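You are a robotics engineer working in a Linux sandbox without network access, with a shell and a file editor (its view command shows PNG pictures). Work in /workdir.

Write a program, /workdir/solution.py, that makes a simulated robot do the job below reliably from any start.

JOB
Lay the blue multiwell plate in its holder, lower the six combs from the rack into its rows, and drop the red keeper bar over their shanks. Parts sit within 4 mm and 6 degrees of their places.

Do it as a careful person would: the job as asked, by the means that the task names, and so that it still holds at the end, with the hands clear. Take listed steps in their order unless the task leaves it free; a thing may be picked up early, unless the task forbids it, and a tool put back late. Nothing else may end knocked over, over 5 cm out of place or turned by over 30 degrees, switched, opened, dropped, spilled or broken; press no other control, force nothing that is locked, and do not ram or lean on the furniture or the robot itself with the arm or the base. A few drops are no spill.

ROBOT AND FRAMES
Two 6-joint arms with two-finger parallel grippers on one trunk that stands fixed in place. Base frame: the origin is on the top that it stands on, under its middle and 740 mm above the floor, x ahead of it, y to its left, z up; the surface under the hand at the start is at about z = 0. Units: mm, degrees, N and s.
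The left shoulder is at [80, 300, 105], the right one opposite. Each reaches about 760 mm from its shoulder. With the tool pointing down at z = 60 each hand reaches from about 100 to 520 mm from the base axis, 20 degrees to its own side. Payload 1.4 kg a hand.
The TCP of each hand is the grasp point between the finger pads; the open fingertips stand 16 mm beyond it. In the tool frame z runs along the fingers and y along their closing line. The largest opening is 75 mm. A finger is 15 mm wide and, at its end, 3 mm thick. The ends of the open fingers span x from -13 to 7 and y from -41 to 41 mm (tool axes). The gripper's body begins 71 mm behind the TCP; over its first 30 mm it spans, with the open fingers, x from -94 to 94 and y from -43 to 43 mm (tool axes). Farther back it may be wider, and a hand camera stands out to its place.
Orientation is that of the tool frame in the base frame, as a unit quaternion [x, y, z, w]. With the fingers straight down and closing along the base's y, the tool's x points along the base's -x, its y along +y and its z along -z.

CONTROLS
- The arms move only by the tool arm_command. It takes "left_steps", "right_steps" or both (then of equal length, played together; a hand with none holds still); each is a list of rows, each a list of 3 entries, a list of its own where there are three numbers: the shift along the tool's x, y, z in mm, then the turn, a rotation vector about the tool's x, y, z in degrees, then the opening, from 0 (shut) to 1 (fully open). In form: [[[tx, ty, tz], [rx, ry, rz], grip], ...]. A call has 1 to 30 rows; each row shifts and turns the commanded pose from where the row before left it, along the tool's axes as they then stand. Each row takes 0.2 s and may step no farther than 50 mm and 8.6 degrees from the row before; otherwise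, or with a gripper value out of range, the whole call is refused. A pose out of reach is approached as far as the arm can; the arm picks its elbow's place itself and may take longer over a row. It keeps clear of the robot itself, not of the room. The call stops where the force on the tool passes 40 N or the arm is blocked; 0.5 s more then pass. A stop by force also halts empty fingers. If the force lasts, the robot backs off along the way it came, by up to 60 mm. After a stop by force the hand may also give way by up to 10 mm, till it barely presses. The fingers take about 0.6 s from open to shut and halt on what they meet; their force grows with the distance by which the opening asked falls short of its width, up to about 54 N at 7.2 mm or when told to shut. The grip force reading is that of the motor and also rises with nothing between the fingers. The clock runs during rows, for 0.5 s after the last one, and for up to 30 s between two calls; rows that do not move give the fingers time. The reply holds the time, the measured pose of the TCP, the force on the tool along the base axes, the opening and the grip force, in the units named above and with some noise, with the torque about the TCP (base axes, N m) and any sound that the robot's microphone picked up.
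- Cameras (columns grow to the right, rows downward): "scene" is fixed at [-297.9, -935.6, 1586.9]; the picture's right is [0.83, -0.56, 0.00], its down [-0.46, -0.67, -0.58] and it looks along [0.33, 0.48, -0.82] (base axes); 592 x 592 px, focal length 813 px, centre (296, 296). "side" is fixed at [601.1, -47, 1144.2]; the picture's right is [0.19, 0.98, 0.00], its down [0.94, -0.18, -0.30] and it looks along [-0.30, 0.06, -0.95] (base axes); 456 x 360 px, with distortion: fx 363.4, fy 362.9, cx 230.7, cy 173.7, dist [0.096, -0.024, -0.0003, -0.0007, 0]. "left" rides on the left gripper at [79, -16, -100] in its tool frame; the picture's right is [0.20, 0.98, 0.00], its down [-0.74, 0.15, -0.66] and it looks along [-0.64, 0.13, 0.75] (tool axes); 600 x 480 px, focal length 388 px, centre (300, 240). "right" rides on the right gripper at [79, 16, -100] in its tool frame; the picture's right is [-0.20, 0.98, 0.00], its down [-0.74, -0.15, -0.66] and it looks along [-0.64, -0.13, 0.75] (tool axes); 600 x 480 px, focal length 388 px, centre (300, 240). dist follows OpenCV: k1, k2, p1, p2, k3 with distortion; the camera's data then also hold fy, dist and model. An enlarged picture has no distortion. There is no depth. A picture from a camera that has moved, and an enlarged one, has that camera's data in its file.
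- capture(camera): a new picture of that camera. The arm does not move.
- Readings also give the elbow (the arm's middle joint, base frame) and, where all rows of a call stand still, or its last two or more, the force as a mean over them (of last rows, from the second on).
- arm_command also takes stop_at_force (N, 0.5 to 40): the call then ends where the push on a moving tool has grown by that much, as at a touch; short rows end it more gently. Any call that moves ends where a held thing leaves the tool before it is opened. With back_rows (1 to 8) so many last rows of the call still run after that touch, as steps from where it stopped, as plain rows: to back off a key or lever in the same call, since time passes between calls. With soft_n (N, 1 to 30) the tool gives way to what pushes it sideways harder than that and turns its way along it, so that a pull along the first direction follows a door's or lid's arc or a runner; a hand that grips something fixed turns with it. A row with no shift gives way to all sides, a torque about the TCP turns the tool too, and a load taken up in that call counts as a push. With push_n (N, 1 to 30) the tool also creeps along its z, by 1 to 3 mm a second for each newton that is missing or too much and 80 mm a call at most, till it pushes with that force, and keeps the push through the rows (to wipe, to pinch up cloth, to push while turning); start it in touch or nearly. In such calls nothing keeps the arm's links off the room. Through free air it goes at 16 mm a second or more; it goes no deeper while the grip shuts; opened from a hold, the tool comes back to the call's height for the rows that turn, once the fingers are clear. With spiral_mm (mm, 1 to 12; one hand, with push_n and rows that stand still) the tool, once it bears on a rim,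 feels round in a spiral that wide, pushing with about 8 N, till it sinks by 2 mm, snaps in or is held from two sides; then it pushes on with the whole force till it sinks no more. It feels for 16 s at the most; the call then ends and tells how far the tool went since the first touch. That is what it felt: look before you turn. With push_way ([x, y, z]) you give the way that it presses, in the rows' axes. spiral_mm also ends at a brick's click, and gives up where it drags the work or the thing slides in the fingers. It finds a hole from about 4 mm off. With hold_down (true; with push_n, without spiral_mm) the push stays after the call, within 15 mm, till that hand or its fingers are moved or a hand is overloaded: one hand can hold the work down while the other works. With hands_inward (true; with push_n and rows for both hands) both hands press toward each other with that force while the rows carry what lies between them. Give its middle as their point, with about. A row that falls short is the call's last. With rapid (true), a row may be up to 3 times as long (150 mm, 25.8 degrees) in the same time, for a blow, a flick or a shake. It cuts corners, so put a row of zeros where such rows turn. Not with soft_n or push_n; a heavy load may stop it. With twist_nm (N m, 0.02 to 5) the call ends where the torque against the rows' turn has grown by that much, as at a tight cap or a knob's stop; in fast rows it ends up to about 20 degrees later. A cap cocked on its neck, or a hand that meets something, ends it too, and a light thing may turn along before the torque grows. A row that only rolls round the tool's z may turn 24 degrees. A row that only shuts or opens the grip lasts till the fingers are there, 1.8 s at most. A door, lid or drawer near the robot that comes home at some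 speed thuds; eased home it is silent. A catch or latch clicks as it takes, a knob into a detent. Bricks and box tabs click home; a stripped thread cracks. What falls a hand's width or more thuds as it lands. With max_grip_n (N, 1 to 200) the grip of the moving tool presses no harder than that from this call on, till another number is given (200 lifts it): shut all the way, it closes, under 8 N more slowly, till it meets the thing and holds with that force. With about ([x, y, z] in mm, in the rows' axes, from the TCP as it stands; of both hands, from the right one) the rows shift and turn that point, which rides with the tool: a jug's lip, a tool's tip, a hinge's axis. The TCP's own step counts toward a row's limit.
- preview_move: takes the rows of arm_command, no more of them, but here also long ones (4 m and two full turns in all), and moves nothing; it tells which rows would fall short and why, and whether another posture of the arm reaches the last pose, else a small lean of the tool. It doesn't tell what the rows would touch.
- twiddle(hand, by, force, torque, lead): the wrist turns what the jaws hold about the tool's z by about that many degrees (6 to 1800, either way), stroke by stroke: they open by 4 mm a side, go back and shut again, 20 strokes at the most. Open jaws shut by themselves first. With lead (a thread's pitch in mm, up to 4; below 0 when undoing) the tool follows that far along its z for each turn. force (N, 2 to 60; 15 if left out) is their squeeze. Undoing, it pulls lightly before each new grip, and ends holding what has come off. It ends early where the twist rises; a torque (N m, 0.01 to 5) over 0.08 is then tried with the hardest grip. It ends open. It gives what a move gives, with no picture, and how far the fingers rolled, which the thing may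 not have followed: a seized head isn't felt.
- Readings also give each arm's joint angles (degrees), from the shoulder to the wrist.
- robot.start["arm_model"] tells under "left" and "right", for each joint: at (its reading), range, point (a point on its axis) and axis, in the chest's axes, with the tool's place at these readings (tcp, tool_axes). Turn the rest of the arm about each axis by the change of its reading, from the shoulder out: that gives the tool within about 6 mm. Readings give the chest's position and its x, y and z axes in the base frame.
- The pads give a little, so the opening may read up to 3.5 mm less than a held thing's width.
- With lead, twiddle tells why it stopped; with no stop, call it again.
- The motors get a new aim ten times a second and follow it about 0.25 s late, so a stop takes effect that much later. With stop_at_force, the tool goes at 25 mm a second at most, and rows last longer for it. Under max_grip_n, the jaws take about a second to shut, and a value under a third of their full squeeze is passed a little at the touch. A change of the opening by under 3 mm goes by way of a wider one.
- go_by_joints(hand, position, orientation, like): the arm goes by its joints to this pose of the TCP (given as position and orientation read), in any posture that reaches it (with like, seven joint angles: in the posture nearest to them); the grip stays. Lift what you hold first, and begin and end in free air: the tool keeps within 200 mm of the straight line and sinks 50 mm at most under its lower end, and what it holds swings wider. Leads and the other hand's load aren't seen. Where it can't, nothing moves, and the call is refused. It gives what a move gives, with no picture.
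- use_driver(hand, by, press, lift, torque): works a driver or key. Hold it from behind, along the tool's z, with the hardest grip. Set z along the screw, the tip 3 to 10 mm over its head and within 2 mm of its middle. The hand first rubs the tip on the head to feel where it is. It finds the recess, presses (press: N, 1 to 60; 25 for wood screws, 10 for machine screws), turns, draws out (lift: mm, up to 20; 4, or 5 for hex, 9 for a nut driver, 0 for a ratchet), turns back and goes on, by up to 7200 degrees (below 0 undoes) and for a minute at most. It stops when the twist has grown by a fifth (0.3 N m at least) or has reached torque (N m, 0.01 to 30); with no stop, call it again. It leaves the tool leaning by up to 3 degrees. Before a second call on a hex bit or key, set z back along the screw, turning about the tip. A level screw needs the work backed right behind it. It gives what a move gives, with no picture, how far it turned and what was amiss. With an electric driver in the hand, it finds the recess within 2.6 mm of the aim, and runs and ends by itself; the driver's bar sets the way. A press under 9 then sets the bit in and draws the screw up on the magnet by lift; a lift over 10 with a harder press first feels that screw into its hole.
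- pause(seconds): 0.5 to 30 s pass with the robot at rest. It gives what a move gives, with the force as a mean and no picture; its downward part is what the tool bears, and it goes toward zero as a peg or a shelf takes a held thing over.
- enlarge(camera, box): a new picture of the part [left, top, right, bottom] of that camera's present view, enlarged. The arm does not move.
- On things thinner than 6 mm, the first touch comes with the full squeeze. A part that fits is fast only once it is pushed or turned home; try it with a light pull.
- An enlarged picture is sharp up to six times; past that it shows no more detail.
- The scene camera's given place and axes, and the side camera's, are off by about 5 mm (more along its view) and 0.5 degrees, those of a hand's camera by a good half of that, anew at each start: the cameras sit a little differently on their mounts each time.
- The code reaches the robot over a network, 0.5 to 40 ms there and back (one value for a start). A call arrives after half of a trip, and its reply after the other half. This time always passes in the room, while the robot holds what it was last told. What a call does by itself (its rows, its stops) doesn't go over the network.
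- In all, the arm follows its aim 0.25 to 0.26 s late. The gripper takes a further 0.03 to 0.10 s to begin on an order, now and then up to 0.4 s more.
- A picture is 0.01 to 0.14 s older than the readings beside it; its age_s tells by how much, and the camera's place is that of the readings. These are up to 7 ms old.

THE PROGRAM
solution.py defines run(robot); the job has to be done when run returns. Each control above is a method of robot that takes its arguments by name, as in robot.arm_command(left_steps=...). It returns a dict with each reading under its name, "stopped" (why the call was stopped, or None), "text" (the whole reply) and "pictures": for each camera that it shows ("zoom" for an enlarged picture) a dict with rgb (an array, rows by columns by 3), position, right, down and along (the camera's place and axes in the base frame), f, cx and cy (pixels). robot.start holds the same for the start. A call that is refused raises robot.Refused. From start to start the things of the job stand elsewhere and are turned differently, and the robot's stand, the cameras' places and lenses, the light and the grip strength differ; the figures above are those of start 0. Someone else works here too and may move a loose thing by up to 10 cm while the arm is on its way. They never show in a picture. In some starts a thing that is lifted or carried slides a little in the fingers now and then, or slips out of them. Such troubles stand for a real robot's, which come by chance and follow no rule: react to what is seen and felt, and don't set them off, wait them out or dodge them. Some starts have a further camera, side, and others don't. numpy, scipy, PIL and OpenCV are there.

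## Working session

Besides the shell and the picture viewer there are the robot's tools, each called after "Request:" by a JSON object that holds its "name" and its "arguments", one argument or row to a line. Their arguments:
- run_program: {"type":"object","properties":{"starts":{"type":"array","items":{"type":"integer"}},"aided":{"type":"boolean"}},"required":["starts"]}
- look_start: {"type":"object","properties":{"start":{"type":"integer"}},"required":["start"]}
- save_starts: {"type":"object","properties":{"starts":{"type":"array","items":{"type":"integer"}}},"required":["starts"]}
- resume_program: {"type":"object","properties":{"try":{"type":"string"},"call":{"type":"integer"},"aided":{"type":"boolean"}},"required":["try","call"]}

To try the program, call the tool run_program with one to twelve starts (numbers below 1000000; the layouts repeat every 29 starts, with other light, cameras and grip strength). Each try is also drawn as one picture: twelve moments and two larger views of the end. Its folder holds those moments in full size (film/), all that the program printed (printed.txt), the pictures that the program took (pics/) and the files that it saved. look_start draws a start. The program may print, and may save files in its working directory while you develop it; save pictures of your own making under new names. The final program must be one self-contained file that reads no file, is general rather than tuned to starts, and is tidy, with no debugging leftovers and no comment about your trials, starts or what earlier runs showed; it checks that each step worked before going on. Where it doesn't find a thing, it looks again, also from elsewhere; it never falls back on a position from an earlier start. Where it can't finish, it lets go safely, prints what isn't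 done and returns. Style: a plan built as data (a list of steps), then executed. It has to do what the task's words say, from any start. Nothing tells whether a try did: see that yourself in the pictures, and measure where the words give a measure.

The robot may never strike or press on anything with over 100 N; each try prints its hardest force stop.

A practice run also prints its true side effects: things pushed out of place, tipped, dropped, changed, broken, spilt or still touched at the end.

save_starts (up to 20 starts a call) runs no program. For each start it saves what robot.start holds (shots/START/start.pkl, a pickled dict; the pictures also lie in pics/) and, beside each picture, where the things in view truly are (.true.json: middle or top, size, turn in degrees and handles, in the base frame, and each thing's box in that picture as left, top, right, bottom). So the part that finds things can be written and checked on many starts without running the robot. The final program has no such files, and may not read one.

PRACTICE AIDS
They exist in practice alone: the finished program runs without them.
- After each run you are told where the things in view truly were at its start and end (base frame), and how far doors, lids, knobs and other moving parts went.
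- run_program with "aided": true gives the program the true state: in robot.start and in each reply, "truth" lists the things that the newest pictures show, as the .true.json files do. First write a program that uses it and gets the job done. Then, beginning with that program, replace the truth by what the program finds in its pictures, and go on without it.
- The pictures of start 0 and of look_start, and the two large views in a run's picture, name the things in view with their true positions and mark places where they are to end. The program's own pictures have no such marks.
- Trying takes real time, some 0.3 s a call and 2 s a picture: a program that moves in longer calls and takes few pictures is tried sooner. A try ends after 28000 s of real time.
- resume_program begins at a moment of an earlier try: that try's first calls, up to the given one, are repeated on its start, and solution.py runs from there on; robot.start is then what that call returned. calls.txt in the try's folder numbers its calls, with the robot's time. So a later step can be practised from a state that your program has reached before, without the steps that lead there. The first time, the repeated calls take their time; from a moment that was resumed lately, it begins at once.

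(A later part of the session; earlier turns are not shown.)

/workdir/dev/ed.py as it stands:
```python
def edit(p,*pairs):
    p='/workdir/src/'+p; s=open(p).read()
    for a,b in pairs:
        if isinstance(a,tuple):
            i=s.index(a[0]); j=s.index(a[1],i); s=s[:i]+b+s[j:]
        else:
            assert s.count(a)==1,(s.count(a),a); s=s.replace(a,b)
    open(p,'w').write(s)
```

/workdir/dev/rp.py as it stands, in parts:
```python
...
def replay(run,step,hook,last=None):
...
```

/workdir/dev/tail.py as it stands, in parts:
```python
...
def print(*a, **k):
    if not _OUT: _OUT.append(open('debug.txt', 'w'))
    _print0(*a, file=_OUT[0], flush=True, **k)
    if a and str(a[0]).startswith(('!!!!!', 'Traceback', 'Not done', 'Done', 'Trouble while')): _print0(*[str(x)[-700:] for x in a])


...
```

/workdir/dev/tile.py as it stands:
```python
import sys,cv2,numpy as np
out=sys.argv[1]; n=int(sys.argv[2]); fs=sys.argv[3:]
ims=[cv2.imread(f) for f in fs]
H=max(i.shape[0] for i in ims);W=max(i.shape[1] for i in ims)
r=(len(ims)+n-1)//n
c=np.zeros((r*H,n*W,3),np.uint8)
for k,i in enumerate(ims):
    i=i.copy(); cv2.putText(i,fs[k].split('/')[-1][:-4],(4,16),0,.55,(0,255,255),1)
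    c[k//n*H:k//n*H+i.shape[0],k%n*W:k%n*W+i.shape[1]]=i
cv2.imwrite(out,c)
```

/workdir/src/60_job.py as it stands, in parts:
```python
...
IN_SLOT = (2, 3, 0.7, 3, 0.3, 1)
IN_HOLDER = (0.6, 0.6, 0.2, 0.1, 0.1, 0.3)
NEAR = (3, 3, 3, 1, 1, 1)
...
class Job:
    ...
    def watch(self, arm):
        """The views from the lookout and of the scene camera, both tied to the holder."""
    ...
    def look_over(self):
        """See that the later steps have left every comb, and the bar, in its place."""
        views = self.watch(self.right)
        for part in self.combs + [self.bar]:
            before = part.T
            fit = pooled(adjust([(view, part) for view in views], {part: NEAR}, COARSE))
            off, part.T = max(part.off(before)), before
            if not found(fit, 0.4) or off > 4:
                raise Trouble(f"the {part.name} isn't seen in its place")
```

```bash
cd /workdir; python dev/tile.py /tmp/t.png 3 runs/024_start82/o_336_right.jpg runs/024_start82/o_337_zoom.jpg runs/024_start82/film/11*.png; awk '/===== step 9/{f=1} /===== step 10/{f=0} f' runs/024_start82/debug.txt | grep -E "^[0-9]+ t=|^      (keeper|comb|right)" | cut -c1-140 | awk '!/keeper/ || NR%3==0' | head -90
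```

```text
271 t=340.3 l at [173.7 137.9 225.9] miss [ 0.1 -1.2 -0.2 -0.2 -0.3 -0.9] gap 75.1 F [0.0, -0.8, 1.5]  
274 t=346.6 r at [ 164.7 -361.4  176.5] miss [ 1.3 -0.8  1.5 -0.5 -0.3 -0.4] gap 75.1 F [-0.2, 1.2, 0.7]  
277 t=353.2 r at [ 152.  -224.5  175.8] miss [-1.  -0.2  0.8  0.  -0.   0.3] gap 75.1 F [0.5, -0.1, 0.8]  
      right error [-0.1 -0.6  0.4 -2.1  0.1  0.6 -2.9  2.4]
279 t=360.7 r at [132.9 -99.1 166.8] miss [-0.4 -2.4 -1.2 -0.3  0.3 -0.8] gap 75.1 F [0.4, 0.0, -1.4]  
280 t=361.9 r at [133.6 -96.5 110.5] miss [ 0.2  0.1  2.6  0.2 -0.4 -0.4] gap 47.0 F [0.6, 1.1, 0.2]  
      right error [-0.1 -0.2  1.5 -4.7  0.9  0.6 -2.9  2.4]
282 t=364.0 r at [134.5 -84.8  44.3] miss [0.4 0.8 2.2 0.2 0.  0. ] gap 47.0 F [-0.7, -0.1, 0.2]  
      right error [-0.1 -0.3  1.3 -3.6  0.7  0.6 -2.9  2.4]
284 t=365.4 r at [129.6 -92.1  41.8] miss [ 0.5  0.  -0.3 -0.5  0.3  0.1] gap 47.0 F [1.8, 1.1, 0.5]  
285 t=366.9 r at [129.4 -91.9  19.3] miss [0.3 0.3 1.2 0.  0.2 0. ] gap 47.0 F [0.2, -0.4, 0.0]  
286 t=368.4 r at [129.  -92.1  19.3] miss [-0.1  0.1  1.2 -0.   0.4  0. ] gap 31.6 F [-0.8, 0.1, 1.2]  
287 t=371.6 r at [128.2 -91.  181.1] miss [-0.8  1.3 -3.2 -0.2  0.8  0. ] gap 31.6 F [0.3, -1.1, -2.3]  
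288 t=377.0 r at [ 331.7 -427.3  183.6] miss [-0.2 -0.6 -0.6 -0.2 -0.1  0.1] gap 31.6 F [-3.3, 2.5, -3.4]  
      keeper bar [297.8 -411.4 151.1 | -0.6 -15.8 -25.2] truth off [ 6.1 -3.5 -5.1] yaw 0.8 tilt 16
      keeper bar [298.1 -411.5 150.7 | -0.3 -15.4 -25.3] truth off [ 6.4 -3.7 -5.5] yaw 0.7 tilt 16
      keeper bar [294.9 -410.2 148.6 | -0.2 -12.2 -26.4] truth off [ 3.6 -2.5 -7.6] yaw -0.4 tilt 16
      keeper bar [295.0 -410.4 148.2 | -0.3 -12.1 -26.4] truth off [ 3.7 -2.7 -8. ] yaw -0.4 tilt 16
290 t=379.4 r at [ 334.3 -429.    52.7] miss [ 2.6 -2.1  1.6 -0.6 -0.8 -0.2] gap 31.6 F [0.2, -1.0, -0.4]  
291 t=381.0 r at [ 334.2 -429.2   22.5] miss [ 2.5 -2.3  1.4 -0.6 -0.7 -0.1] gap 31.6 F [0.5, -0.6, -1.0]  
292 t=381.9 r at [ 333.9 -429.    19.5] miss [ 2.2 -2.2 -0.5 -0.6 -0.6 -0.2] gap 31.6 F [-2.6, 1.4, -1.7]  
293 t=382.8 r at [ 333.9 -430.4   19.2] miss [-0.  -1.3 -0.4 -0.  -0.1 -0.1] gap 31.6 F [-0.7, -0.1, -0.8]  
294 t=384.3 r at [ 333.9 -430.    19.2] miss [-0.  -0.9 -0.4 -0.1 -0.1 -0. ] gap 47.6 F [0.5, 0.0, 0.0]  
295 t=386.1 r at [ 333.3 -428.5   56.8] miss [-0.6  0.6 -2.8  0.2  0.3  0. ] gap 47.6 F [-2.8, 0.6, -1.8]  
296 t=389.8 r at [ 333.4 -428.4  221.7] miss [ 0.1  0.  -3.3  0.1  0.5 -0.1] gap 47.6 F [-0.4, 0.1, -0.8]  
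297 t=392.4 r at [ 289.1 -407.4  168. ] miss [ 0.1  0.4 -0.   0.1  0.2 -0.1] gap 47.6 F [1.1, -0.1, 0.2]  
298 t=393.7 r at [ 250.6 -390.9   97.9] miss [-0.2 -1.1  0.4  0.   0.2 -0.2] gap 47.6 F [0.9, 0.1, 1.5]  
      keeper bar [291.6 -412.4 -0.0 | 0.0 -0.0 -26.0] truth off [-1.4 -4.4 -0. ] yaw -0.0 tilt 0
      right error [-0.1 -0.2  1.1 -2.6  0.9  0.4 -2.9  2.4]
300 t=396.1 r at [ 281.5 -408.1   42.2] miss [-0.5 -0.3  1.6 -0.2  0.  -0.2] gap 47.6 F [0.7, 0.1, 0.5]  
      keeper bar [291.8 -406.7 -0.1 | -0.0 -0.0 -26.1] truth off [-1.2  1.3 -0.1] yaw -0.1 tilt 0
      right error [-0.1 -0.3  0.4 -1.3  0.   0.9 -2.9  2.4]
302 t=397.5 r at [ 282.1 -401.4   40.4] miss [-0.1  0.6 -0.   0.1  0.2 -0. ] gap 47.6 F [1.9, -1.7, 0.8]  
303 t=398.9 r at [ 287.5 -404.7   19.2] miss [ 0.2 -0.2  1.3 -0.1 -0.1 -0.1] gap 47.6 F [-0.5, -0.5, 0.6]  
304 t=400.4 r at [ 288.  -405.1   19.2] miss [ 0.7 -0.6  1.3 -0.1 -0.4 -0.2] gap 31.6 F [-0.1, 1.0, 1.1]  
305 t=403.5 r at [ 285.6 -404.4  181.5] miss [-2.4  0.7 -2.7  0.3  0.9 -0.1] gap 31.6 F [-0.6, 0.3, -2.5]  
      keeper bar [290.6 -407.3 161.0 | -0.9 0.5 -26.1] truth off [ 1.7  0.8 -2. ] yaw -0.1 tilt 1
307 t=405.9 r at [ 369.4 -191.7  188.7] miss [-1.7 -0.8 -3.5 -0.   0.9  0.1] gap 31.0 F [-0.8, -0.6, -2.7]  
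      keeper bar [379.9 -190.0 163.0 | 0.1 3.8 -0.8] truth off [9.4 3.  1. ] yaw -0.8 tilt 2
309 t=408.7 r at [308.9 -24.6 198.1] miss [-0.9 -2.7 -1.8 -0.   0.7  0.1] gap 31.0 F [0.3, -1.8, -3.8]  
      keeper bar [311.2 -19.8 170.3 | 0.8 1.3 0.6] truth off [1.3 6.1 1.3] yaw 0.6 tilt 1
      comb 1 [391.5 -21.0 5.3 | 0.2 0.1 -89.9] truth off [ 6.3  1.9 -0.7] yaw 0.1 tilt 0
      comb 2 [361.3 -20.1 5.4 | 0.5 0.1 -89.7] truth off [ 6.6  1.8 -0.6] yaw 0.3 tilt 0
      comb 3 [331.2 -20.9 5.1 | 0.4 0.2 -89.7] truth off [ 5.7  1.9 -0.9] yaw 0.3 tilt 0
      comb 4 [300.4 -22.0 5.9 | 0.4 0.1 -89.9] truth off [ 5.9  1.9 -0.1] yaw 0.1 tilt 0
      comb 5 [271.3 -21.8 6.0 | 0.7 -0.2 -89.9] truth off [ 6.4  1.4 -0. ] yaw 0.1 tilt 0
      comb 6 [240.0 -21.7 5.3 | 0.2 0.3 -89.6] truth off [ 5.7  1.9 -0.7] yaw 0.4 tilt 0
      right error [-0.3 -0.   0.2 -0.8 -0.2  0.9 -1.   3.8]
313 t=413.3 r at [309.6 -23.9 184.7] miss [-0.3 -2.3 -3.2 -0.7  0.8  0.1] gap 31.0 F [-1.0, -2.4, -2.4]  
314 t=414.2 r at [310.3 -22.6 185.9] miss [ 0.4 -1.  -2.  -0.2  0.5 -0. ] gap 31.0 F [0.4, 1.3, -0.5]  
      keeper bar [315.6 -22.6 157.5 | -0.5 0.3 0.5] truth off [ 5.6  2.5 -0.5] yaw 0.5 tilt 0
      keeper bar [315.2 -23.1 157.6 | -0.1 0.3 0.6] truth off [ 5.2  1.9 -0.4] yaw 0.6 tilt 0
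      comb 3 [331.1 -21.0 5.3 | 0.4 0.1 -89.6] truth off [ 5.6  1.8 -0.7] yaw 0.4 tilt 0
      right error [-0.3 -0.1  0.4 -1.  -0.1  0.8 -1.2  3. ]
318 t=419.2 r at [309.3 -22.5 185.7] miss [-0.8 -1.  -2.1 -0.1 -0.  -0.1] gap 31.0 F [-0.2, -1.4, -2.7]  
319 t=420.1 r at [309.8 -22.  187.9] miss [-0.3 -0.5  0.1  0.1 -0.2 -0.1] gap 31.0 F [-0.1, -1.8, -2.0]  
      keeper bar [314.7 -22.1 160.0 | 0.1 -0.2 0.3] truth off [ 5.7  1.9 -0. ] yaw 0.3 tilt 0
      keeper bar [314.8 -21.8 159.9 | 0.4 -0.1 0.3] truth off [ 5.8  2.1 -0.1] yaw 0.3 tilt 0
      right error [-0.3 -0.1  0.4 -1.   0.   0.8 -1.2  3.1]
323 t=425.5 r at [310.8 -21.3 162.9] miss [ 0.6  0.3  0.3 -0.2  0.3 -0.3] gap 31.0 F [0.2, 3.0, -0.9]  
324 t=426.6 r at [310.9 -21.6 148.5] miss [ 0.7 -0.1  0.8 -0.2  0.3 -0.3] gap 31.0 F [1.2, 1.1, -1.1]  
325 t=427.5 r at [311.1 -21.4 148.6] miss [ 0.9  0.2  2.  -0.  -0.  -0.3] gap 31.0 F [-0.1, 1.1, 0.1]  
328 t=428.7 r at [311.3 -21.5 148.7] miss [ 0.2 -0.1  0.1 -0.   0.1  0. ] gap 31.0 F [-0.7, -1.1, -1.9]  
329 t=430.2 r at [311.7 -20.7 150. ] miss [0.6 0.7 1.4 0.1 0.  0. ] gap 47.0 F [-0.9, -0.8, -1.1]  
330 t=431.9 r at [312.6 -19.9 191.9] miss [ 1.5  1.5  3.3  0.7 -0.5  0.1] gap 47.0 F [-1.6, -1.3, -0.3]  
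      keeper bar [315.4 -21.2 119.8 | 0.2 0.1 0.2] truth off [ 5.5  1.7 -0.2] yaw 0.2 tilt 0
```

View /tmp/t.png

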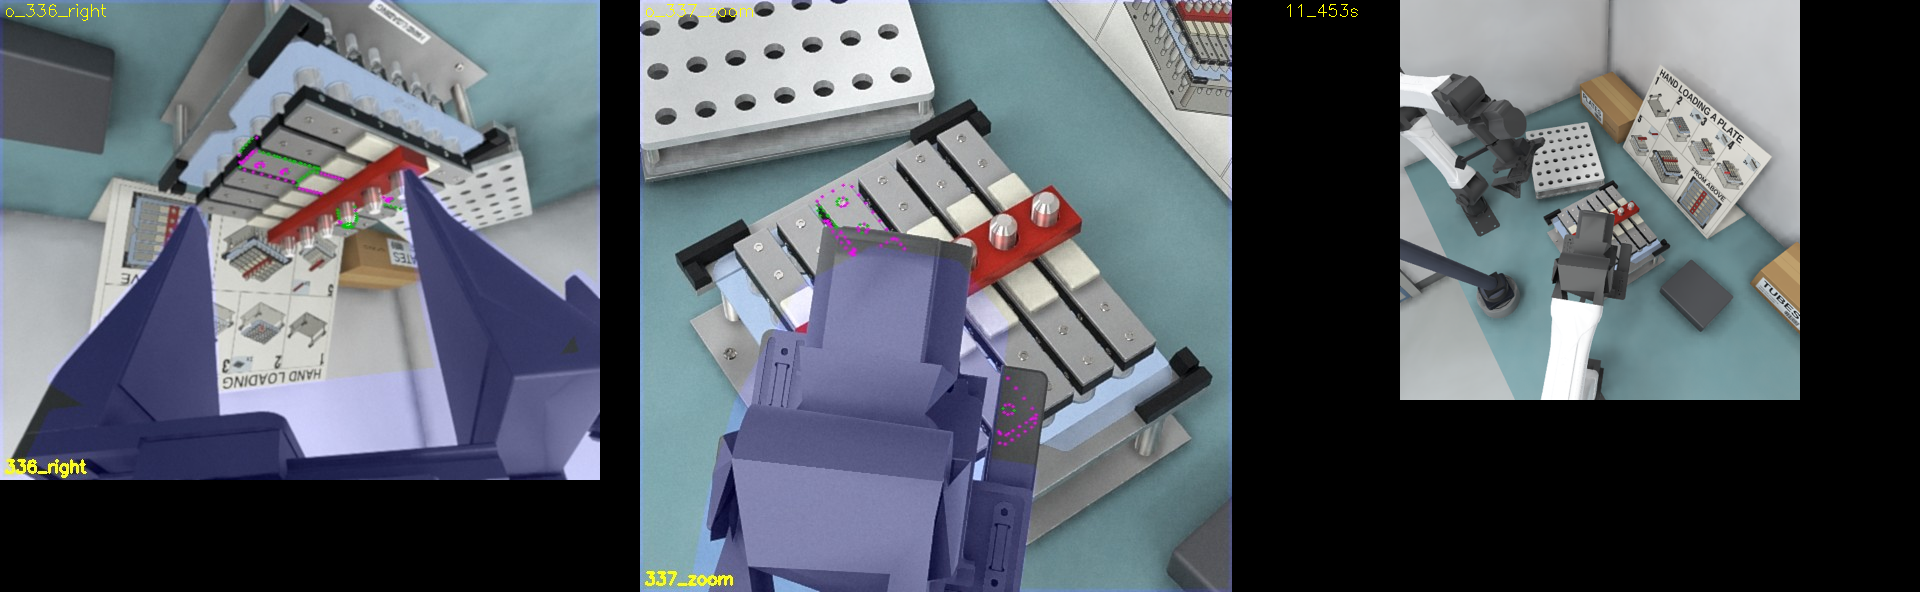

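```bash
cd /workdir/dev; python - <<'E'
from ed import edit
edit('60_job.py',
("        views = self.watch(self.right)\n        for part in self.combs + [self.bar]:","        views = [self.watch(arm)[0] for arm in (self.left, self.right)]\n        for part in self.combs + [self.bar]:"))
E
cd ..; dev/build.sh
```

```text
(no output)
```

Request:
{"name": "run_program", "arguments": {
  "starts": [140,169,78,79,80,81,83,84,85,86,92,93],
  "aided": true
}}

```text
start 140: the program ran to its end; ended at 500 s after 348 calls; force stops 0; side effects: none; picture: runs/025_start140/film.png
truly, at the start (base frame, mm): blue multiwell plate middle [419.0, -270.0, 44.0], turned -82.0 degrees; slim pipette comb middle [333.0, 209.0, 81.0], turned -21.0 degrees; slim pipette comb middle [348.0, 248.0, 81.0], turned -21.0 degrees; slim pipette comb middle [362.0, 285.0, 81.0], turned -21.0 degrees; slim pipette comb middle [378.0, 327.0, 81.0], turned -21.0 degrees; slim pipette comb middle [393.0, 366.0, 81.0], turned -21.0 degrees; slim pipette comb middle [407.0, 405.0, 81.0], turned -21.0 degrees; keeper bar middle [152.0, -137.0, 7.0], turned -141.0 degrees; rest block middle [419.0, -270.0, 17.0], turned -82.0 degrees; six-row rack middle [370.0, 305.0, 23.0], turned -21.0 degrees; tube case middle [638.0, -447.0, 43.0], turned -89.0 degrees; leaflet middle [643.0, 45.0, 142.0], turned -91.0 degrees; plate case middle [638.0, 403.0, 43.0], turned -91.0 degrees
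truly, at the end (base frame, mm): blue multiwell plate middle [309.0, -21.0, 86.0], turned -90.0 degrees; slim pipette comb middle [386.0, -21.0, 79.0], turned -90.0 degrees; slim pipette comb middle [355.0, -21.0, 79.0], turned -89.0 degrees; slim pipette comb middle [325.0, -21.0, 79.0], turned -90.0 degrees; slim pipette comb middle [294.0, -21.0, 79.0], turned -90.0 degrees; slim pipette comb middle [264.0, -22.0, 79.0], turned -90.0 degrees; slim pipette comb middle [234.0, -22.0, 79.0], turned -90.0 degrees; keeper bar middle [310.0, -21.0, 127.0], turned 90.0 degrees; six-row rack middle [370.0, 305.0, 23.0], turned -21.0 degrees; rest block middle [419.0, -270.0, 17.0], turned -82.0 degrees
Done: plate, six combs and keeper bar are in place.

start 169: the program ran to its end; ended at 479 s after 333 calls; force stops 0; side effects: none; picture: runs/025_start169/film.png
truly, at the start (base frame, mm): blue multiwell plate middle [419.0, -270.0, 44.0], turned -82.0 degrees; slim pipette comb middle [333.0, 209.0, 81.0], turned -21.0 degrees; slim pipette comb middle [348.0, 248.0, 81.0], turned -21.0 degrees; slim pipette comb middle [362.0, 285.0, 81.0], turned -21.0 degrees; slim pipette comb middle [378.0, 327.0, 81.0], turned -21.0 degrees; slim pipette comb middle [393.0, 366.0, 81.0], turned -21.0 degrees; slim pipette comb middle [407.0, 405.0, 81.0], turned -21.0 degrees; keeper bar middle [152.0, -137.0, 7.0], turned -141.0 degrees; rest block middle [419.0, -270.0, 17.0], turned -82.0 degrees; six-row rack middle [370.0, 305.0, 23.0], turned -21.0 degrees; tube case middle [638.0, -447.0, 43.0], turned -89.0 degrees; leaflet middle [643.0, 45.0, 142.0], turned -91.0 degrees; plate case middle [638.0, 403.0, 43.0], turned -91.0 degrees
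truly, at the end (base frame, mm): blue multiwell plate middle [308.0, -22.0, 86.0], turned -90.0 degrees; slim pipette comb middle [385.0, -22.0, 79.0], turned -90.0 degrees; slim pipette comb middle [355.0, -21.0, 79.0], turned -90.0 degrees; slim pipette comb middle [325.0, -22.0, 79.0], turned -90.0 degrees; slim pipette comb middle [294.0, -22.0, 79.0], turned -90.0 degrees; slim pipette comb middle [264.0, -22.0, 79.0], turned -90.0 degrees; slim pipette comb middle [232.0, -22.0, 79.0], turned -90.0 degrees; keeper bar middle [309.0, -22.0, 127.0], turned 90.0 degrees; six-row rack middle [370.0, 305.0, 23.0], turned -21.0 degrees; rest block middle [419.0, -270.0, 17.0], turned -82.0 degrees
Done: plate, six combs and keeper bar are in place.

start 78: the program ran to its end; ended at 488 s after 340 calls; force stops 0; side effects: none; picture: runs/025_start78/film.png
truly, at the start (base frame, mm): blue multiwell plate middle [333.0, -294.0, 44.0], turned -86.0 degrees; slim pipette comb middle [379.0, 155.0, 81.0], turned 1.0 degrees; slim pipette comb middle [378.0, 197.0, 81.0], turned 1.0 degrees; slim pipette comb middle [377.0, 239.0, 81.0], turned 1.0 degrees; slim pipette comb middle [376.0, 281.0, 81.0], turned 1.0 degrees; slim pipette comb middle [374.0, 323.0, 81.0], turned 1.0 degrees; slim pipette comb middle [373.0, 365.0, 81.0], turned 1.0 degrees; keeper bar middle [450.0, -513.0, 7.0], turned 141.0 degrees; six-row rack middle [376.0, 258.0, 23.0], turned 1.0 degrees; rest block middle [333.0, -294.0, 17.0], turned -86.0 degrees; tube case middle [638.0, -447.0, 43.0], turned -89.0 degrees; leaflet middle [594.0, -39.0, 142.0], turned -90.0 degrees; plate case middle [638.0, 403.0, 43.0], turned -92.0 degrees
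truly, at the end (base frame, mm): blue multiwell plate middle [309.0, -22.0, 86.0], turned -90.0 degrees; slim pipette comb middle [385.0, -22.0, 79.0], turned -90.0 degrees; slim pipette comb middle [355.0, -23.0, 79.0], turned -90.0 degrees; slim pipette comb middle [325.0, -22.0, 79.0], turned -90.0 degrees; slim pipette comb middle [294.0, -22.0, 79.0], turned -90.0 degrees; slim pipette comb middle [264.0, -21.0, 79.0], turned -90.0 degrees; slim pipette comb middle [234.0, -22.0, 79.0], turned -90.0 degrees; keeper bar middle [310.0, -22.0, 127.0], turned 90.0 degrees; rest block middle [333.0, -294.0, 17.0], turned -86.0 degrees; six-row rack middle [376.0, 258.0, 23.0], turned 1.0 degrees
!!!!! step 11 call 328: the comb 3 isn't seen in its place
!!!!! step 11 call 334: the comb 3 isn't seen in its place
Done: plate, six combs and keeper bar are in place.

start 79: the program ran to its end; ended at 539 s after 374 calls; force stops 0; side effects: none; picture: runs/025_start79/film.png
truly, at the start (base frame, mm): blue multiwell plate middle [353.0, -320.0, 44.0], turned -109.0 degrees; slim pipette comb middle [365.0, 204.0, 81.0], turned -3.0 degrees; slim pipette comb middle [368.0, 246.0, 81.0], turned -3.0 degrees; slim pipette comb middle [370.0, 288.0, 81.0], turned -3.0 degrees; slim pipette comb middle [372.0, 330.0, 81.0], turned -3.0 degrees; slim pipette comb middle [375.0, 372.0, 81.0], turned -3.0 degrees; slim pipette comb middle [377.0, 414.0, 81.0], turned -3.0 degrees; keeper bar middle [409.0, -505.0, 7.0], turned 134.0 degrees; rest block middle [353.0, -320.0, 17.0], turned -109.0 degrees; six-row rack middle [371.0, 307.0, 23.0], turned -3.0 degrees; tube case middle [588.0, -447.0, 43.0], turned -89.0 degrees; leaflet middle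 [598.0, -40.0, 142.0], turned -90.0 degrees; plate case middle [588.0, 403.0, 43.0], turned -92.0 degrees
truly, at the end (base frame, mm): blue multiwell plate middle [258.0, -23.0, 86.0], turned -90.0 degrees; slim pipette comb middle [335.0, -23.0, 79.0], turned -90.0 degrees; slim pipette comb middle [305.0, -23.0, 79.0], turned -90.0 degrees; slim pipette comb middle [274.0, -23.0, 79.0], turned -90.0 degrees; slim pipette comb middle [244.0, -23.0, 79.0], turned -90.0 degrees; slim pipette comb middle [214.0, -23.0, 79.0], turned -90.0 degrees; slim pipette comb middle [182.0, -23.0, 79.0], turned -90.0 degrees; keeper bar middle [259.0, -23.0, 127.0], turned 90.0 degrees; rest block middle [353.0, -320.0, 17.0], turned -109.0 degrees; six-row rack middle [371.0, 307.0, 23.0], turned -3.0 degrees
!!!!! step 2 call 25: the held thing left the tool
!!!!! step 11 call 342: the comb 3 isn't seen in its place
!!!!! step 11 call 348: the comb 3 isn't seen in its place
!!!!! step 11 call 354: the comb 3 isn't seen in its place
!!!!! step 11 call 360: the comb 3 isn't seen in its place
!!!!! step 11 call 366: the comb 3 isn't seen in its place
!!!!! step 11 call 372: the comb 3 isn't seen in its place
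Not done: see that all is in place

start 80: the program ran to its end; ended at 434 s after 298 calls; force stops 0; side effects: none; picture: runs/025_start80/film.png
truly, at the start (base frame, mm): blue multiwell plate middle [279.0, -315.0, 44.0], turned -111.0 degrees; slim pipette comb middle [258.0, 173.0, 81.0], turned 2.0 degrees; slim pipette comb middle [256.0, 215.0, 81.0], turned 2.0 degrees; slim pipette comb middle [256.0, 254.0, 81.0], turned 2.0 degrees; slim pipette comb middle [254.0, 295.0, 81.0], turned 2.0 degrees; slim pipette comb middle [253.0, 341.0, 81.0], turned 2.0 degrees; slim pipette comb middle [252.0, 383.0, 81.0], turned 2.0 degrees; keeper bar middle [294.0, -563.0, 7.0], turned -142.0 degrees; rest block middle [279.0, -315.0, 17.0], turned -111.0 degrees; six-row rack middle [255.0, 276.0, 23.0], turned 2.0 degrees; plate case middle [588.0, 353.0, 43.0], turned -92.0 degrees; leaflet middle [541.0, -119.0, 142.0], turned -96.0 degrees; tube case middle [588.0, -497.0, 43.0], turned -89.0 degrees
truly, at the end (base frame, mm): blue multiwell plate middle [258.0, -72.0, 86.0], turned -90.0 degrees; slim pipette comb middle [335.0, -72.0, 79.0], turned -90.0 degrees; slim pipette comb middle [304.0, -73.0, 79.0], turned -90.0 degrees; slim pipette comb middle [275.0, -72.0, 79.0], turned -90.0 degrees; slim pipette comb middle [244.0, -72.0, 79.0], turned -90.0 degrees; slim pipette comb middle [214.0, -72.0, 79.0], turned -90.0 degrees; slim pipette comb middle [184.0, -73.0, 79.0], turned -89.0 degrees; keeper bar middle [259.0, -72.0, 127.0], turned -90.0 degrees; rest block middle [279.0, -315.0, 17.0], turned -111.0 degrees; six-row rack middle [255.0, 276.0, 23.0], turned 2.0 degrees; leaflet middle [541.0, -119.0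, 142.0], turned -96.0 degrees
Done: plate, six combs and keeper bar are in place.

start 81: the program ran to its end; ended at 420 s after 286 calls; force stops 0; side effects: none; picture: runs/025_start81/film.png
truly, at the start (base frame, mm): blue multiwell plate middle [311.0, -354.0, 44.0], turned -106.0 degrees; slim pipette comb middle [247.0, 191.0, 81.0], turned -9.0 degrees; slim pipette comb middle [253.0, 228.0, 81.0], turned -9.0 degrees; slim pipette comb middle [259.0, 274.0, 81.0], turned -9.0 degrees; slim pipette comb middle [266.0, 315.0, 81.0], turned -9.0 degrees; slim pipette comb middle [272.0, 357.0, 81.0], turned -9.0 degrees; slim pipette comb middle [278.0, 398.0, 81.0], turned -9.0 degrees; keeper bar middle [373.0, -485.0, 7.0], turned -98.0 degrees; rest block middle [311.0, -354.0, 17.0], turned -106.0 degrees; six-row rack middle [262.0, 293.0, 23.0], turned -9.0 degrees; leaflet middle [558.0, -92.0, 142.0], turned -83.0 degrees; plate case middle [588.0, 353.0, 43.0], turned -91.0 degrees; tube case middle [588.0, -497.0, 43.0], turned -88.0 degrees
truly, at the end (base frame, mm): blue multiwell plate middle [259.0, -73.0, 86.0], turned -90.0 degrees; slim pipette comb middle [336.0, -73.0, 79.0], turned -90.0 degrees; slim pipette comb middle [305.0, -72.0, 79.0], turned -90.0 degrees; slim pipette comb middle [275.0, -73.0, 79.0], turned -90.0 degrees; slim pipette comb middle [245.0, -73.0, 79.0], turned -90.0 degrees; slim pipette comb middle [214.0, -72.0, 79.0], turned -90.0 degrees; slim pipette comb middle [184.0, -73.0, 79.0], turned -90.0 degrees; keeper bar middle [260.0, -72.0, 127.0], turned -90.0 degrees; rest block middle [311.0, -354.0, 17.0], turned -106.0 degrees; six-row rack middle [262.0, 293.0, 23.0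], turned -9.0 degrees
Done: plate, six combs and keeper bar are in place.

start 83: the program ran to its end; ended at 447 s after 334 calls; force stops 0; side effects: none; picture: runs/025_start83/film.png
truly, at the start (base frame, mm): blue multiwell plate middle [317.0, -348.0, 44.0], turned -64.0 degrees; slim pipette comb middle [291.0, 157.0, 81.0], turned -27.0 degrees; slim pipette comb middle [310.0, 195.0, 81.0], turned -27.0 degrees; slim pipette comb middle [328.0, 232.0, 81.0], turned -27.0 degrees; slim pipette comb middle [348.0, 269.0, 81.0], turned -27.0 degrees; slim pipette comb middle [366.0, 307.0, 81.0], turned -27.0 degrees; slim pipette comb middle [386.0, 344.0, 81.0], turned -27.0 degrees; keeper bar middle [383.0, -549.0, 7.0], turned -111.0 degrees; rest block middle [317.0, -348.0, 17.0], turned -64.0 degrees; six-row rack middle [337.0, 249.0, 23.0], turned -27.0 degrees; tube case middle [588.0, -497.0, 43.0], turned -89.0 degrees; plate case middle [588.0, 353.0, 43.0], turned -92.0 degrees; leaflet middle [589.0, -33.0, 142.0], turned -88.0 degrees
truly, at the end (base frame, mm): blue multiwell plate middle [258.0, -73.0, 86.0], turned -90.0 degrees; slim pipette comb middle [335.0, -73.0, 79.0], turned -90.0 degrees; slim pipette comb middle [304.0, -73.0, 79.0], turned -90.0 degrees; slim pipette comb middle [274.0, -73.0, 79.0], turned -90.0 degrees; slim pipette comb middle [243.0, -73.0, 79.0], turned -90.0 degrees; slim pipette comb middle [213.0, -73.0, 79.0], turned -90.0 degrees; slim pipette comb middle [183.0, -72.0, 79.0], turned -90.0 degrees; keeper bar middle [259.0, -73.0, 127.0], turned -90.0 degrees; rest block middle [317.0, -348.0, 17.0], turned -64.0 degrees; six-row rack middle [337.0, 249.0, 23.0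], turned -27.0 degrees
!!!!! step 11 call 310: the comb 2 isn't seen in its place
!!!!! step 11 call 316: the comb 2 isn't seen in its place
!!!!! step 11 call 322: the comb 2 isn't seen in its place
!!!!! step 11 call 328: the comb 2 isn't seen in its place
Done: plate, six combs and keeper bar are in place.

start 84: the program ran to its end; ended at 465 s after 332 calls; force stops 0; side effects: none; picture: runs/025_start84/film.png
truly, at the start (base frame, mm): blue multiwell plate middle [303.0, -281.0, 44.0], turned -72.0 degrees; slim pipette comb middle [252.0, 229.0, 81.0], turned -14.0 degrees; slim pipette comb middle [262.0, 274.0, 81.0], turned -14.0 degrees; slim pipette comb middle [272.0, 315.0, 81.0], turned -14.0 degrees; slim pipette comb middle [282.0, 355.0, 81.0], turned -14.0 degrees; slim pipette comb middle [292.0, 396.0, 81.0], turned -14.0 degrees; slim pipette comb middle [302.0, 437.0, 81.0], turned -14.0 degrees; keeper bar middle [417.0, -428.0, 7.0], turned -105.0 degrees; six-row rack middle [277.0, 333.0, 23.0], turned -14.0 degrees; rest block middle [303.0, -281.0, 17.0], turned -72.0 degrees; tube case middle [638.0, -447.0, 43.0], turned -89.0 degrees; plate case middle [638.0, 403.0, 43.0], turned -92.0 degrees; leaflet middle [601.0, 43.0, 142.0], turned -91.0 degrees
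truly, at the end (base frame, mm): blue multiwell plate middle [308.0, -23.0, 86.0], turned -90.0 degrees; slim pipette comb middle [385.0, -24.0, 79.0], turned -90.0 degrees; slim pipette comb middle [355.0, -23.0, 79.0], turned -90.0 degrees; slim pipette comb middle [324.0, -24.0, 79.0], turned -90.0 degrees; slim pipette comb middle [294.0, -24.0, 79.0], turned -90.0 degrees; slim pipette comb middle [263.0, -23.0, 79.0], turned -89.0 degrees; slim pipette comb middle [233.0, -24.0, 79.0], turned -90.0 degrees; keeper bar middle [309.0, -23.0, 127.0], turned -90.0 degrees; rest block middle [303.0, -281.0, 17.0], turned -72.0 degrees; six-row rack middle [277.0, 333.0, 23.0], turned -14.0 degrees
!!!!! step 9 call 280: the keeper bar isn't where it was
Done: plate, six combs and keeper bar are in place.

start 85: the program ran to its end; ended at 441 s after 302 calls; force stops 0; side effects: none; picture: runs/025_start85/film.png
truly, at the start (base frame, mm): blue multiwell plate middle [375.0, -332.0, 44.0], turned -87.0 degrees; slim pipette comb middle [362.0, 145.0, 81.0], turned 12.0 degrees; slim pipette comb middle [353.0, 187.0, 81.0], turned 12.0 degrees; slim pipette comb middle [345.0, 228.0, 81.0], turned 12.0 degrees; slim pipette comb middle [336.0, 269.0, 81.0], turned 12.0 degrees; slim pipette comb middle [328.0, 310.0, 81.0], turned 12.0 degrees; slim pipette comb middle [319.0, 351.0, 81.0], turned 12.0 degrees; keeper bar middle [332.0, -533.0, 7.0], turned -139.0 degrees; rest block middle [375.0, -332.0, 17.0], turned -87.0 degrees; six-row rack middle [341.0, 246.0, 23.0], turned 12.0 degrees; plate case middle [588.0, 353.0, 43.0], turned -91.0 degrees; tube case middle [588.0, -497.0, 43.0], turned -88.0 degrees; leaflet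 middle [594.0, -17.0, 142.0], turned -91.0 degrees
truly, at the end (base frame, mm): blue multiwell plate middle [259.0, -73.0, 86.0], turned -90.0 degrees; slim pipette comb middle [335.0, -74.0, 79.0], turned -90.0 degrees; slim pipette comb middle [305.0, -73.0, 79.0], turned -90.0 degrees; slim pipette comb middle [275.0, -73.0, 79.0], turned -90.0 degrees; slim pipette comb middle [245.0, -73.0, 79.0], turned -90.0 degrees; slim pipette comb middle [214.0, -73.0, 79.0], turned -90.0 degrees; slim pipette comb middle [184.0, -72.0, 79.0], turned -90.0 degrees; keeper bar middle [259.0, -72.0, 127.0], turned -91.0 degrees; rest block middle [375.0, -332.0, 17.0], turned -87.0 degrees; six-row rack middle [341.0, 247.0, 23.0], turned 12.0 degrees
Done: plate, six combs and keeper bar are in place.

start 86: the program ran to its end; ended at 487 s after 341 calls; force stops 0; side effects: none; picture: runs/025_start86/film.png
truly, at the start (base frame, mm): blue multiwell plate middle [259.0, -392.0, 44.0], turned -116.0 degrees; slim pipette comb middle [368.0, 166.0, 81.0], turned 0.0 degrees; slim pipette comb middle [368.0, 208.0, 81.0], turned 0.0 degrees; slim pipette comb middle [369.0, 250.0, 81.0], turned 0.0 degrees; slim pipette comb middle [369.0, 292.0, 81.0], turned 0.0 degrees; slim pipette comb middle [369.0, 334.0, 81.0], turned 0.0 degrees; slim pipette comb middle [369.0, 376.0, 81.0], turned 0.0 degrees; keeper bar middle [320.0, -542.0, 7.0], turned -88.0 degrees; six-row rack middle [369.0, 269.0, 23.0], turned 0.0 degrees; rest block middle [259.0, -392.0, 17.0], turned -116.0 degrees; leaflet middle [571.0, -124.0, 142.0], turned -84.0 degrees; tube case middle [588.0, -497.0, 43.0], turned -89.0 degrees; plate case middle [588.0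, 353.0, 43.0], turned -92.0 degrees
truly, at the end (base frame, mm): blue multiwell plate middle [258.0, -72.0, 86.0], turned -90.0 degrees; slim pipette comb middle [335.0, -72.0, 79.0], turned -90.0 degrees; slim pipette comb middle [305.0, -72.0, 79.0], turned -90.0 degrees; slim pipette comb middle [275.0, -72.0, 79.0], turned -90.0 degrees; slim pipette comb middle [244.0, -72.0, 79.0], turned -90.0 degrees; slim pipette comb middle [214.0, -73.0, 79.0], turned -90.0 degrees; slim pipette comb middle [184.0, -72.0, 79.0], turned -90.0 degrees; keeper bar middle [259.0, -72.0, 127.0], turned -90.0 degrees; rest block middle [259.0, -392.0, 17.0], turned -116.0 degrees; six-row rack middle [369.0, 269.0, 23.0], turned 0.0 degrees
!!!!! step 11 call 309: the comb 3 isn't seen in its place
!!!!! step 11 call 315: the comb 3 isn't seen in its place
!!!!! step 11 call 321: the comb 3 isn't seen in its place
!!!!! step 11 call 327: the comb 3 isn't seen in its place
!!!!! step 11 call 333: the comb 3 isn't seen in its place
!!!!! step 11 call 339: the comb 3 isn't seen in its place
Not done: see that all is in place

start 92: the program ran to its end; ended at 450 s after 352 calls; force stops 0; side effects: none; picture: runs/025_start92/film.png
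truly, at the start (base frame, mm): blue multiwell plate middle [308.0, -291.0, 44.0], turned -128.0 degrees; slim pipette comb middle [345.0, 169.0, 81.0], turned -15.0 degrees; slim pipette comb middle [355.0, 210.0, 81.0], turned -15.0 degrees; slim pipette comb middle [366.0, 251.0, 81.0], turned -15.0 degrees; slim pipette comb middle [377.0, 291.0, 81.0], turned -15.0 degrees; slim pipette comb middle [387.0, 332.0, 81.0], turned -15.0 degrees; slim pipette comb middle [398.0, 372.0, 81.0], turned -15.0 degrees; keeper bar middle [321.0, -471.0, 7.0], turned -86.0 degrees; six-row rack middle [371.0, 269.0, 23.0], turned -15.0 degrees; rest block middle [308.0, -291.0, 17.0], turned -128.0 degrees; tube case middle [638.0, -447.0, 43.0], turned -89.0 degrees; leaflet middle [641.0, -94.0, 142.0], turned -91.0 degrees; plate case middle [638.0, 403.0, 43.0], turned -91.0 degrees
truly, at the end (base frame, mm): blue multiwell plate middle [308.0, -23.0, 86.0], turned -90.0 degrees; slim pipette comb middle [385.0, -24.0, 79.0], turned -90.0 degrees; slim pipette comb middle [354.0, -24.0, 79.0], turned -90.0 degrees; slim pipette comb middle [324.0, -24.0, 79.0], turned -90.0 degrees; slim pipette comb middle [294.0, -24.0, 79.0], turned -90.0 degrees; slim pipette comb middle [264.0, -23.0, 79.0], turned -90.0 degrees; slim pipette comb middle [232.0, -23.0, 79.0], turned -90.0 degrees; keeper bar middle [308.0, -24.0, 127.0], turned -90.0 degrees; rest block middle [308.0, -291.0, 17.0], turned -128.0 degrees; six-row rack middle [371.0, 269.0, 23.0], turned -15.0 degrees
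!!!!! step 11 call 320: the comb 3 isn't seen in its place
!!!!! step 11 call 326: the comb 3 isn't seen in its place
!!!!! step 11 call 332: the comb 3 isn't seen in its place
!!!!! step 11 call 338: the comb 3 isn't seen in its place
!!!!! step 11 call 344: the comb 3 isn't seen in its place
!!!!! step 11 call 350: the comb 3 isn't seen in its place
Not done: see that all is in place

start 93: the program ran to its end; ended at 453 s after 344 calls; force stops 0; side effects: none; picture: runs/025_start93/film.png
truly, at the start (base frame, mm): blue multiwell plate middle [251.0, -346.0, 44.0], turned -73.0 degrees; slim pipette comb middle [313.0, 134.0, 81.0], turned -16.0 degrees; slim pipette comb middle [325.0, 175.0, 81.0], turned -16.0 degrees; slim pipette comb middle [335.0, 211.0, 81.0], turned -16.0 degrees; slim pipette comb middle [348.0, 255.0, 81.0], turned -16.0 degrees; slim pipette comb middle [360.0, 296.0, 81.0], turned -16.0 degrees; slim pipette comb middle [371.0, 336.0, 81.0], turned -16.0 degrees; keeper bar middle [289.0, -554.0, 7.0], turned -155.0 degrees; six-row rack middle [342.0, 233.0, 23.0], turned -16.0 degrees; rest block middle [251.0, -346.0, 17.0], turned -73.0 degrees; leaflet middle [585.0, -75.0, 142.0], turned -93.0 degrees; tube case middle [588.0, -497.0, 43.0], turned -89.0 degrees; plate case middle [588.0, 353.0, 43.0], turned -91.0 degrees
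truly, at the end (base frame, mm): blue multiwell plate middle [258.0, -73.0, 86.0], turned -90.0 degrees; slim pipette comb middle [335.0, -73.0, 79.0], turned -90.0 degrees; slim pipette comb middle [305.0, -73.0, 79.0], turned -90.0 degrees; slim pipette comb middle [274.0, -74.0, 79.0], turned -90.0 degrees; slim pipette comb middle [244.0, -73.0, 79.0], turned -90.0 degrees; slim pipette comb middle [214.0, -74.0, 79.0], turned -90.0 degrees; slim pipette comb middle [183.0, -74.0, 79.0], turned -90.0 degrees; keeper bar middle [259.0, -73.0, 127.0], turned -90.0 degrees; rest block middle [251.0, -346.0, 17.0], turned -73.0 degrees; six-row rack middle [342.0, 233.0, 23.0], turned -16.0 degrees
!!!!! step 11 call 312: the comb 1 isn't seen in its place
!!!!! step 11 call 318: the comb 2 isn't seen in its place
!!!!! step 11 call 324: the comb 2 isn't seen in its place
!!!!! step 11 call 330: the comb 2 isn't seen in its place
!!!!! step 11 call 336: the comb 2 isn't seen in its place
!!!!! step 11 call 342: the comb 2 isn't seen in its place
Not done: see that all is in place
```

```bash
cd /workdir; for s in 79 93; do awk '/===== step 11/{f++} f==1' runs/025_start$s/debug.txt | cut -c1-150 | head -16; done; python dev/tile.py /tmp/t.png 2 runs/025_start79/o_339_left.jpg runs/025_start79/o_341_right.jpg runs/025_start93/o_315_left.jpg runs/025_start93/o_317_right.jpg
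```

```text
===== step 11 see that all is in place (after call 338)
   fit 339_left: holder 203/0.87 | cam [ 0.3 -1.   0.5 -0.2  0.   0.1]
      left error [-0.1 -0.3  1.1  1.  -1.1  0.5  1.   1.1]
   fit 341_right: holder 193/0.85 | cam [-2.  -0.2 -0.7  0.3 -0.4 -0.2]
      right error [ 0.2 -0.2  0.2  1.2  0.5 -3.4  0.7  1.3]
   fit 339_left: comb 1 81/0.79 | cam 
   fit 341_right: comb 1 62/0.63 | cam 
      comb 1 [333.0 -24.8 5.6 | 0.5 0.1 -90.1] truth off [-2.7 -1.9 -0.4] yaw -0.1 tilt 0
   fit 339_left: comb 2 103/0.76 | cam 
   fit 341_right: comb 2 78/0.57 | cam 
      comb 2 [303.0 -25.2 5.4 | 0.6 -0.0 -90.1] truth off [-2.8 -2.2 -0.6] yaw -0.1 tilt 0
   fit 339_left: comb 3 92/0.63 | cam 
   fit 341_right: comb 3 92/0.64 | cam 
      comb 3 [275.2 -23.1 5.9 | 1.3 0.6 -91.2] truth off [-0.4 -0.9 -0.1] yaw -1.2 tilt 0
!!!!! step 11 call 342: the comb 3 isn't seen in its place
Trouble: the comb 3 isn't seen in its place
===== step 11 see that all is in place (after call 308)
   fit 309_left: holder 201/0.87 | cam [ 0.6 -1.3 -0.1 -0.2  0.  -0. ]
      left error [-0.5  0.   0.5  0.1  0.2  0.4 -2.3  2.7]
   fit 311_right: holder 181/0.83 | cam [ 0.5 -1.3 -2.2  0.6 -0.6  0. ]
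      right error [ 0.9 -0.2  0.1 -1.2  2.  -3.1  2.9  7.4]
   fit 309_left: comb 1 75/0.54 | cam 
   fit 311_right: comb 1 64/0.47 | cam 
      comb 1 [344.8 -64.6 6.0 | -0.6 -0.0 -88.7] truth off [10.6  8.5 -0. ] yaw 1.3 tilt 0
!!!!! step 11 call 312: the comb 1 isn't seen in its place
Trouble: the comb 1 isn't seen in its place
313 t=438.8 l at [120.5  92.6 227.9] miss [-1.3 -0.6  1.8 -0.4  0.3  0.2] gap 74.5 F [-0.1, 0.3, 0.7]  
314 t=439.9 r at [ 156.1 -228.   204.8] miss [-0.4 -1.7 -1.2 -0.3  0.  -0.1] gap 74.5 F [-1.2, 0.0, -2.5]  
```

View /tmp/t.png

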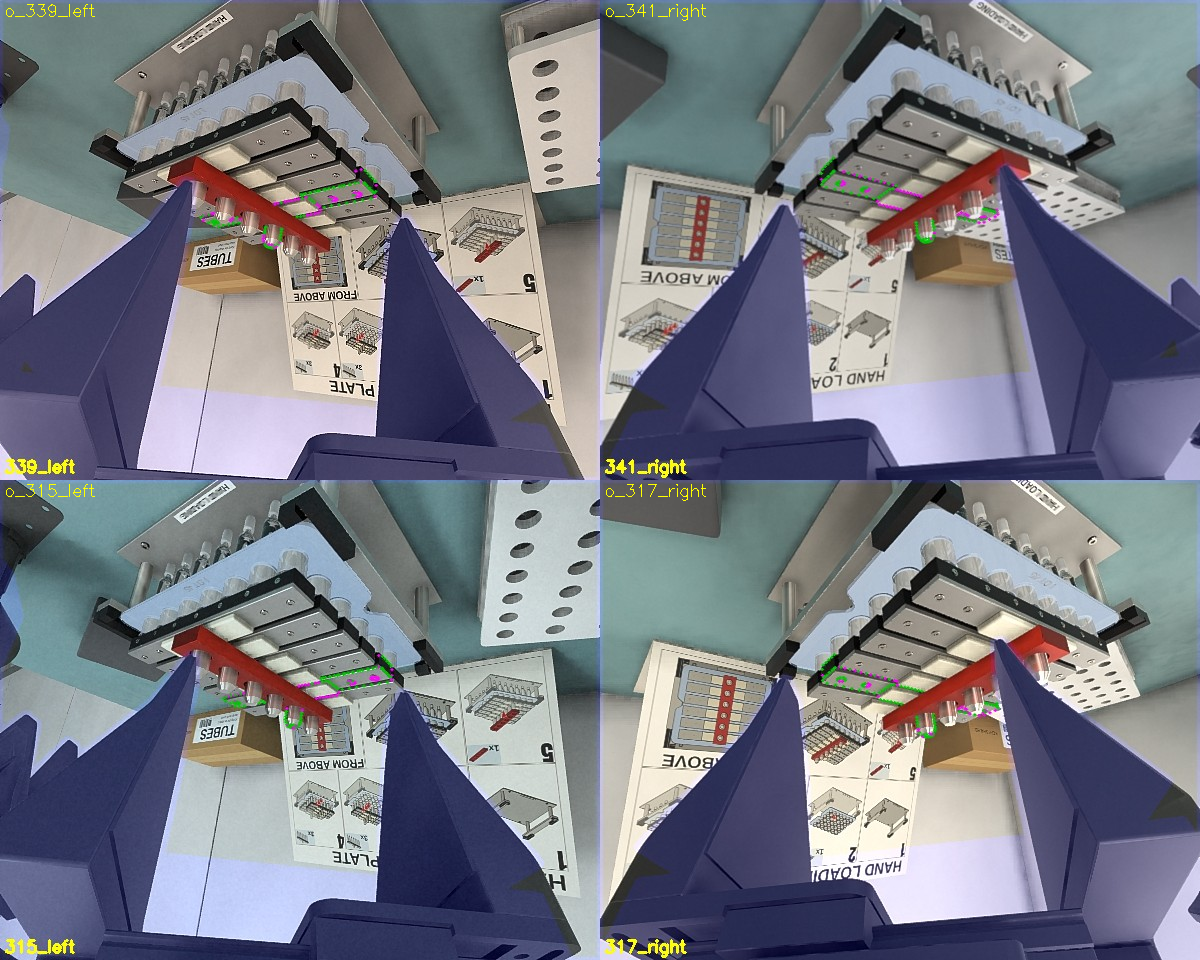

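```bash
cd /workdir/dev; cat > l1.py <<'E'
from rp import *
import glob,os
np.set_printoptions(suppress=True,precision=2,linewidth=200)
def one(run):
    out=[]
    def hook(G,job):
        def look(job):
            views=[job.watch(a)[0] for a in (job.left,job.right)]
            T0={p:p.T for p in job.placed}; V0={v:v.T for v in views}
            def shares(bad=None,d=None):
                for p in T0: p.T=T0[p]
                for v in V0: v.T=V0[v]
                if bad: bad.T=G['shifted'](bad.T,*d)
                parts=job.placed
                fits=G['adjust']([(v,b) for b in parts+[job.holder] for v in views],{**{v:G['NEAR'] for v in views},**{p:G['IN_HOLDER'] for p in parts}})
                return np.array([G['pooled'](fits[2*i:2*i+2]).share for i in range(len(parts))])
            out.append(f"{run} {shares()} | bar up8 {shares(job.bar,(0,0,8))[7]:.2f} comb up8 "+' '.join(f"{shares(job.combs[i],(0,0,8))[i+1]:.2f}" for i in (0,2,5))+f" side6 {shares(job.combs[2],(6,0,0))[3]:.2f}")
            raise End
        G['PLAN'][11]=('x',look)
    replay(run,11,hook); return out[0]
from multiprocessing import Pool
with Pool(2) as p:
    for l in p.imap(one,[os.path.basename(r) for r in sorted(glob.glob('/workdir/runs/025*'))]): print(l)
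E
OMP_NUM_THREADS=1 python l1.py
```

```text
025_start140 [0.87 0.67 0.67 0.62 0.63 0.69 0.87 0.85] | bar up8 0.09 comb up8 0.25 0.26 0.23 side6 0.56
025_start169 [0.82 0.63 0.66 0.58 0.57 0.75 0.82 0.89] | bar up8 0.12 comb up8 0.24 0.28 0.21 side6 0.54
025_start78 [0.82 0.48 0.59 0.54 0.46 0.54 0.81 0.79] | bar up8 0.09 comb up8 0.18 0.25 0.19 side6 0.52
025_start79 [0.84 0.63 0.67 0.65 0.6  0.74 0.87 0.83] | bar up8 0.14 comb up8 0.25 0.30 0.20 side6 0.55
025_start80 [0.83 0.59 0.64 0.64 0.57 0.64 0.8  0.78] | bar up8 0.14 comb up8 0.21 0.23 0.16 side6 0.49
025_start81 [0.91 0.66 0.63 0.67 0.58 0.62 0.87 0.9 ] | bar up8 0.11 comb up8 0.25 0.27 0.20 side6 0.55
025_start83 [0.82 0.59 0.62 0.57 0.52 0.59 0.8  0.78] | bar up8 0.12 comb up8 0.23 0.23 0.19 side6 0.50
025_start84 [0.83 0.62 0.64 0.55 0.56 0.61 0.8  0.84] | bar up8 0.12 comb up8 0.19 0.27 0.21 side6 0.48
025_start85 [0.83 0.63 0.69 0.59 0.59 0.61 0.86 0.8 ] | bar up8 0.10 comb up8 0.23 0.26 0.22 side6 0.52
025_start86 [0.75 0.57 0.6  0.57 0.5  0.62 0.81 0.77] | bar up8 0.11 comb up8 0.22 0.24 0.19 side6 0.46
025_start92 [0.81 0.63 0.73 0.62 0.62 0.77 0.87 0.86] | bar up8 0.13 comb up8 0.27 0.26 0.21 side6 0.52
025_start93 [0.86 0.73 0.73 0.74 0.73 0.76 0.88 0.86] | bar up8 0.17 comb up8 0.23 0.29 0.22 side6 0.55
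```

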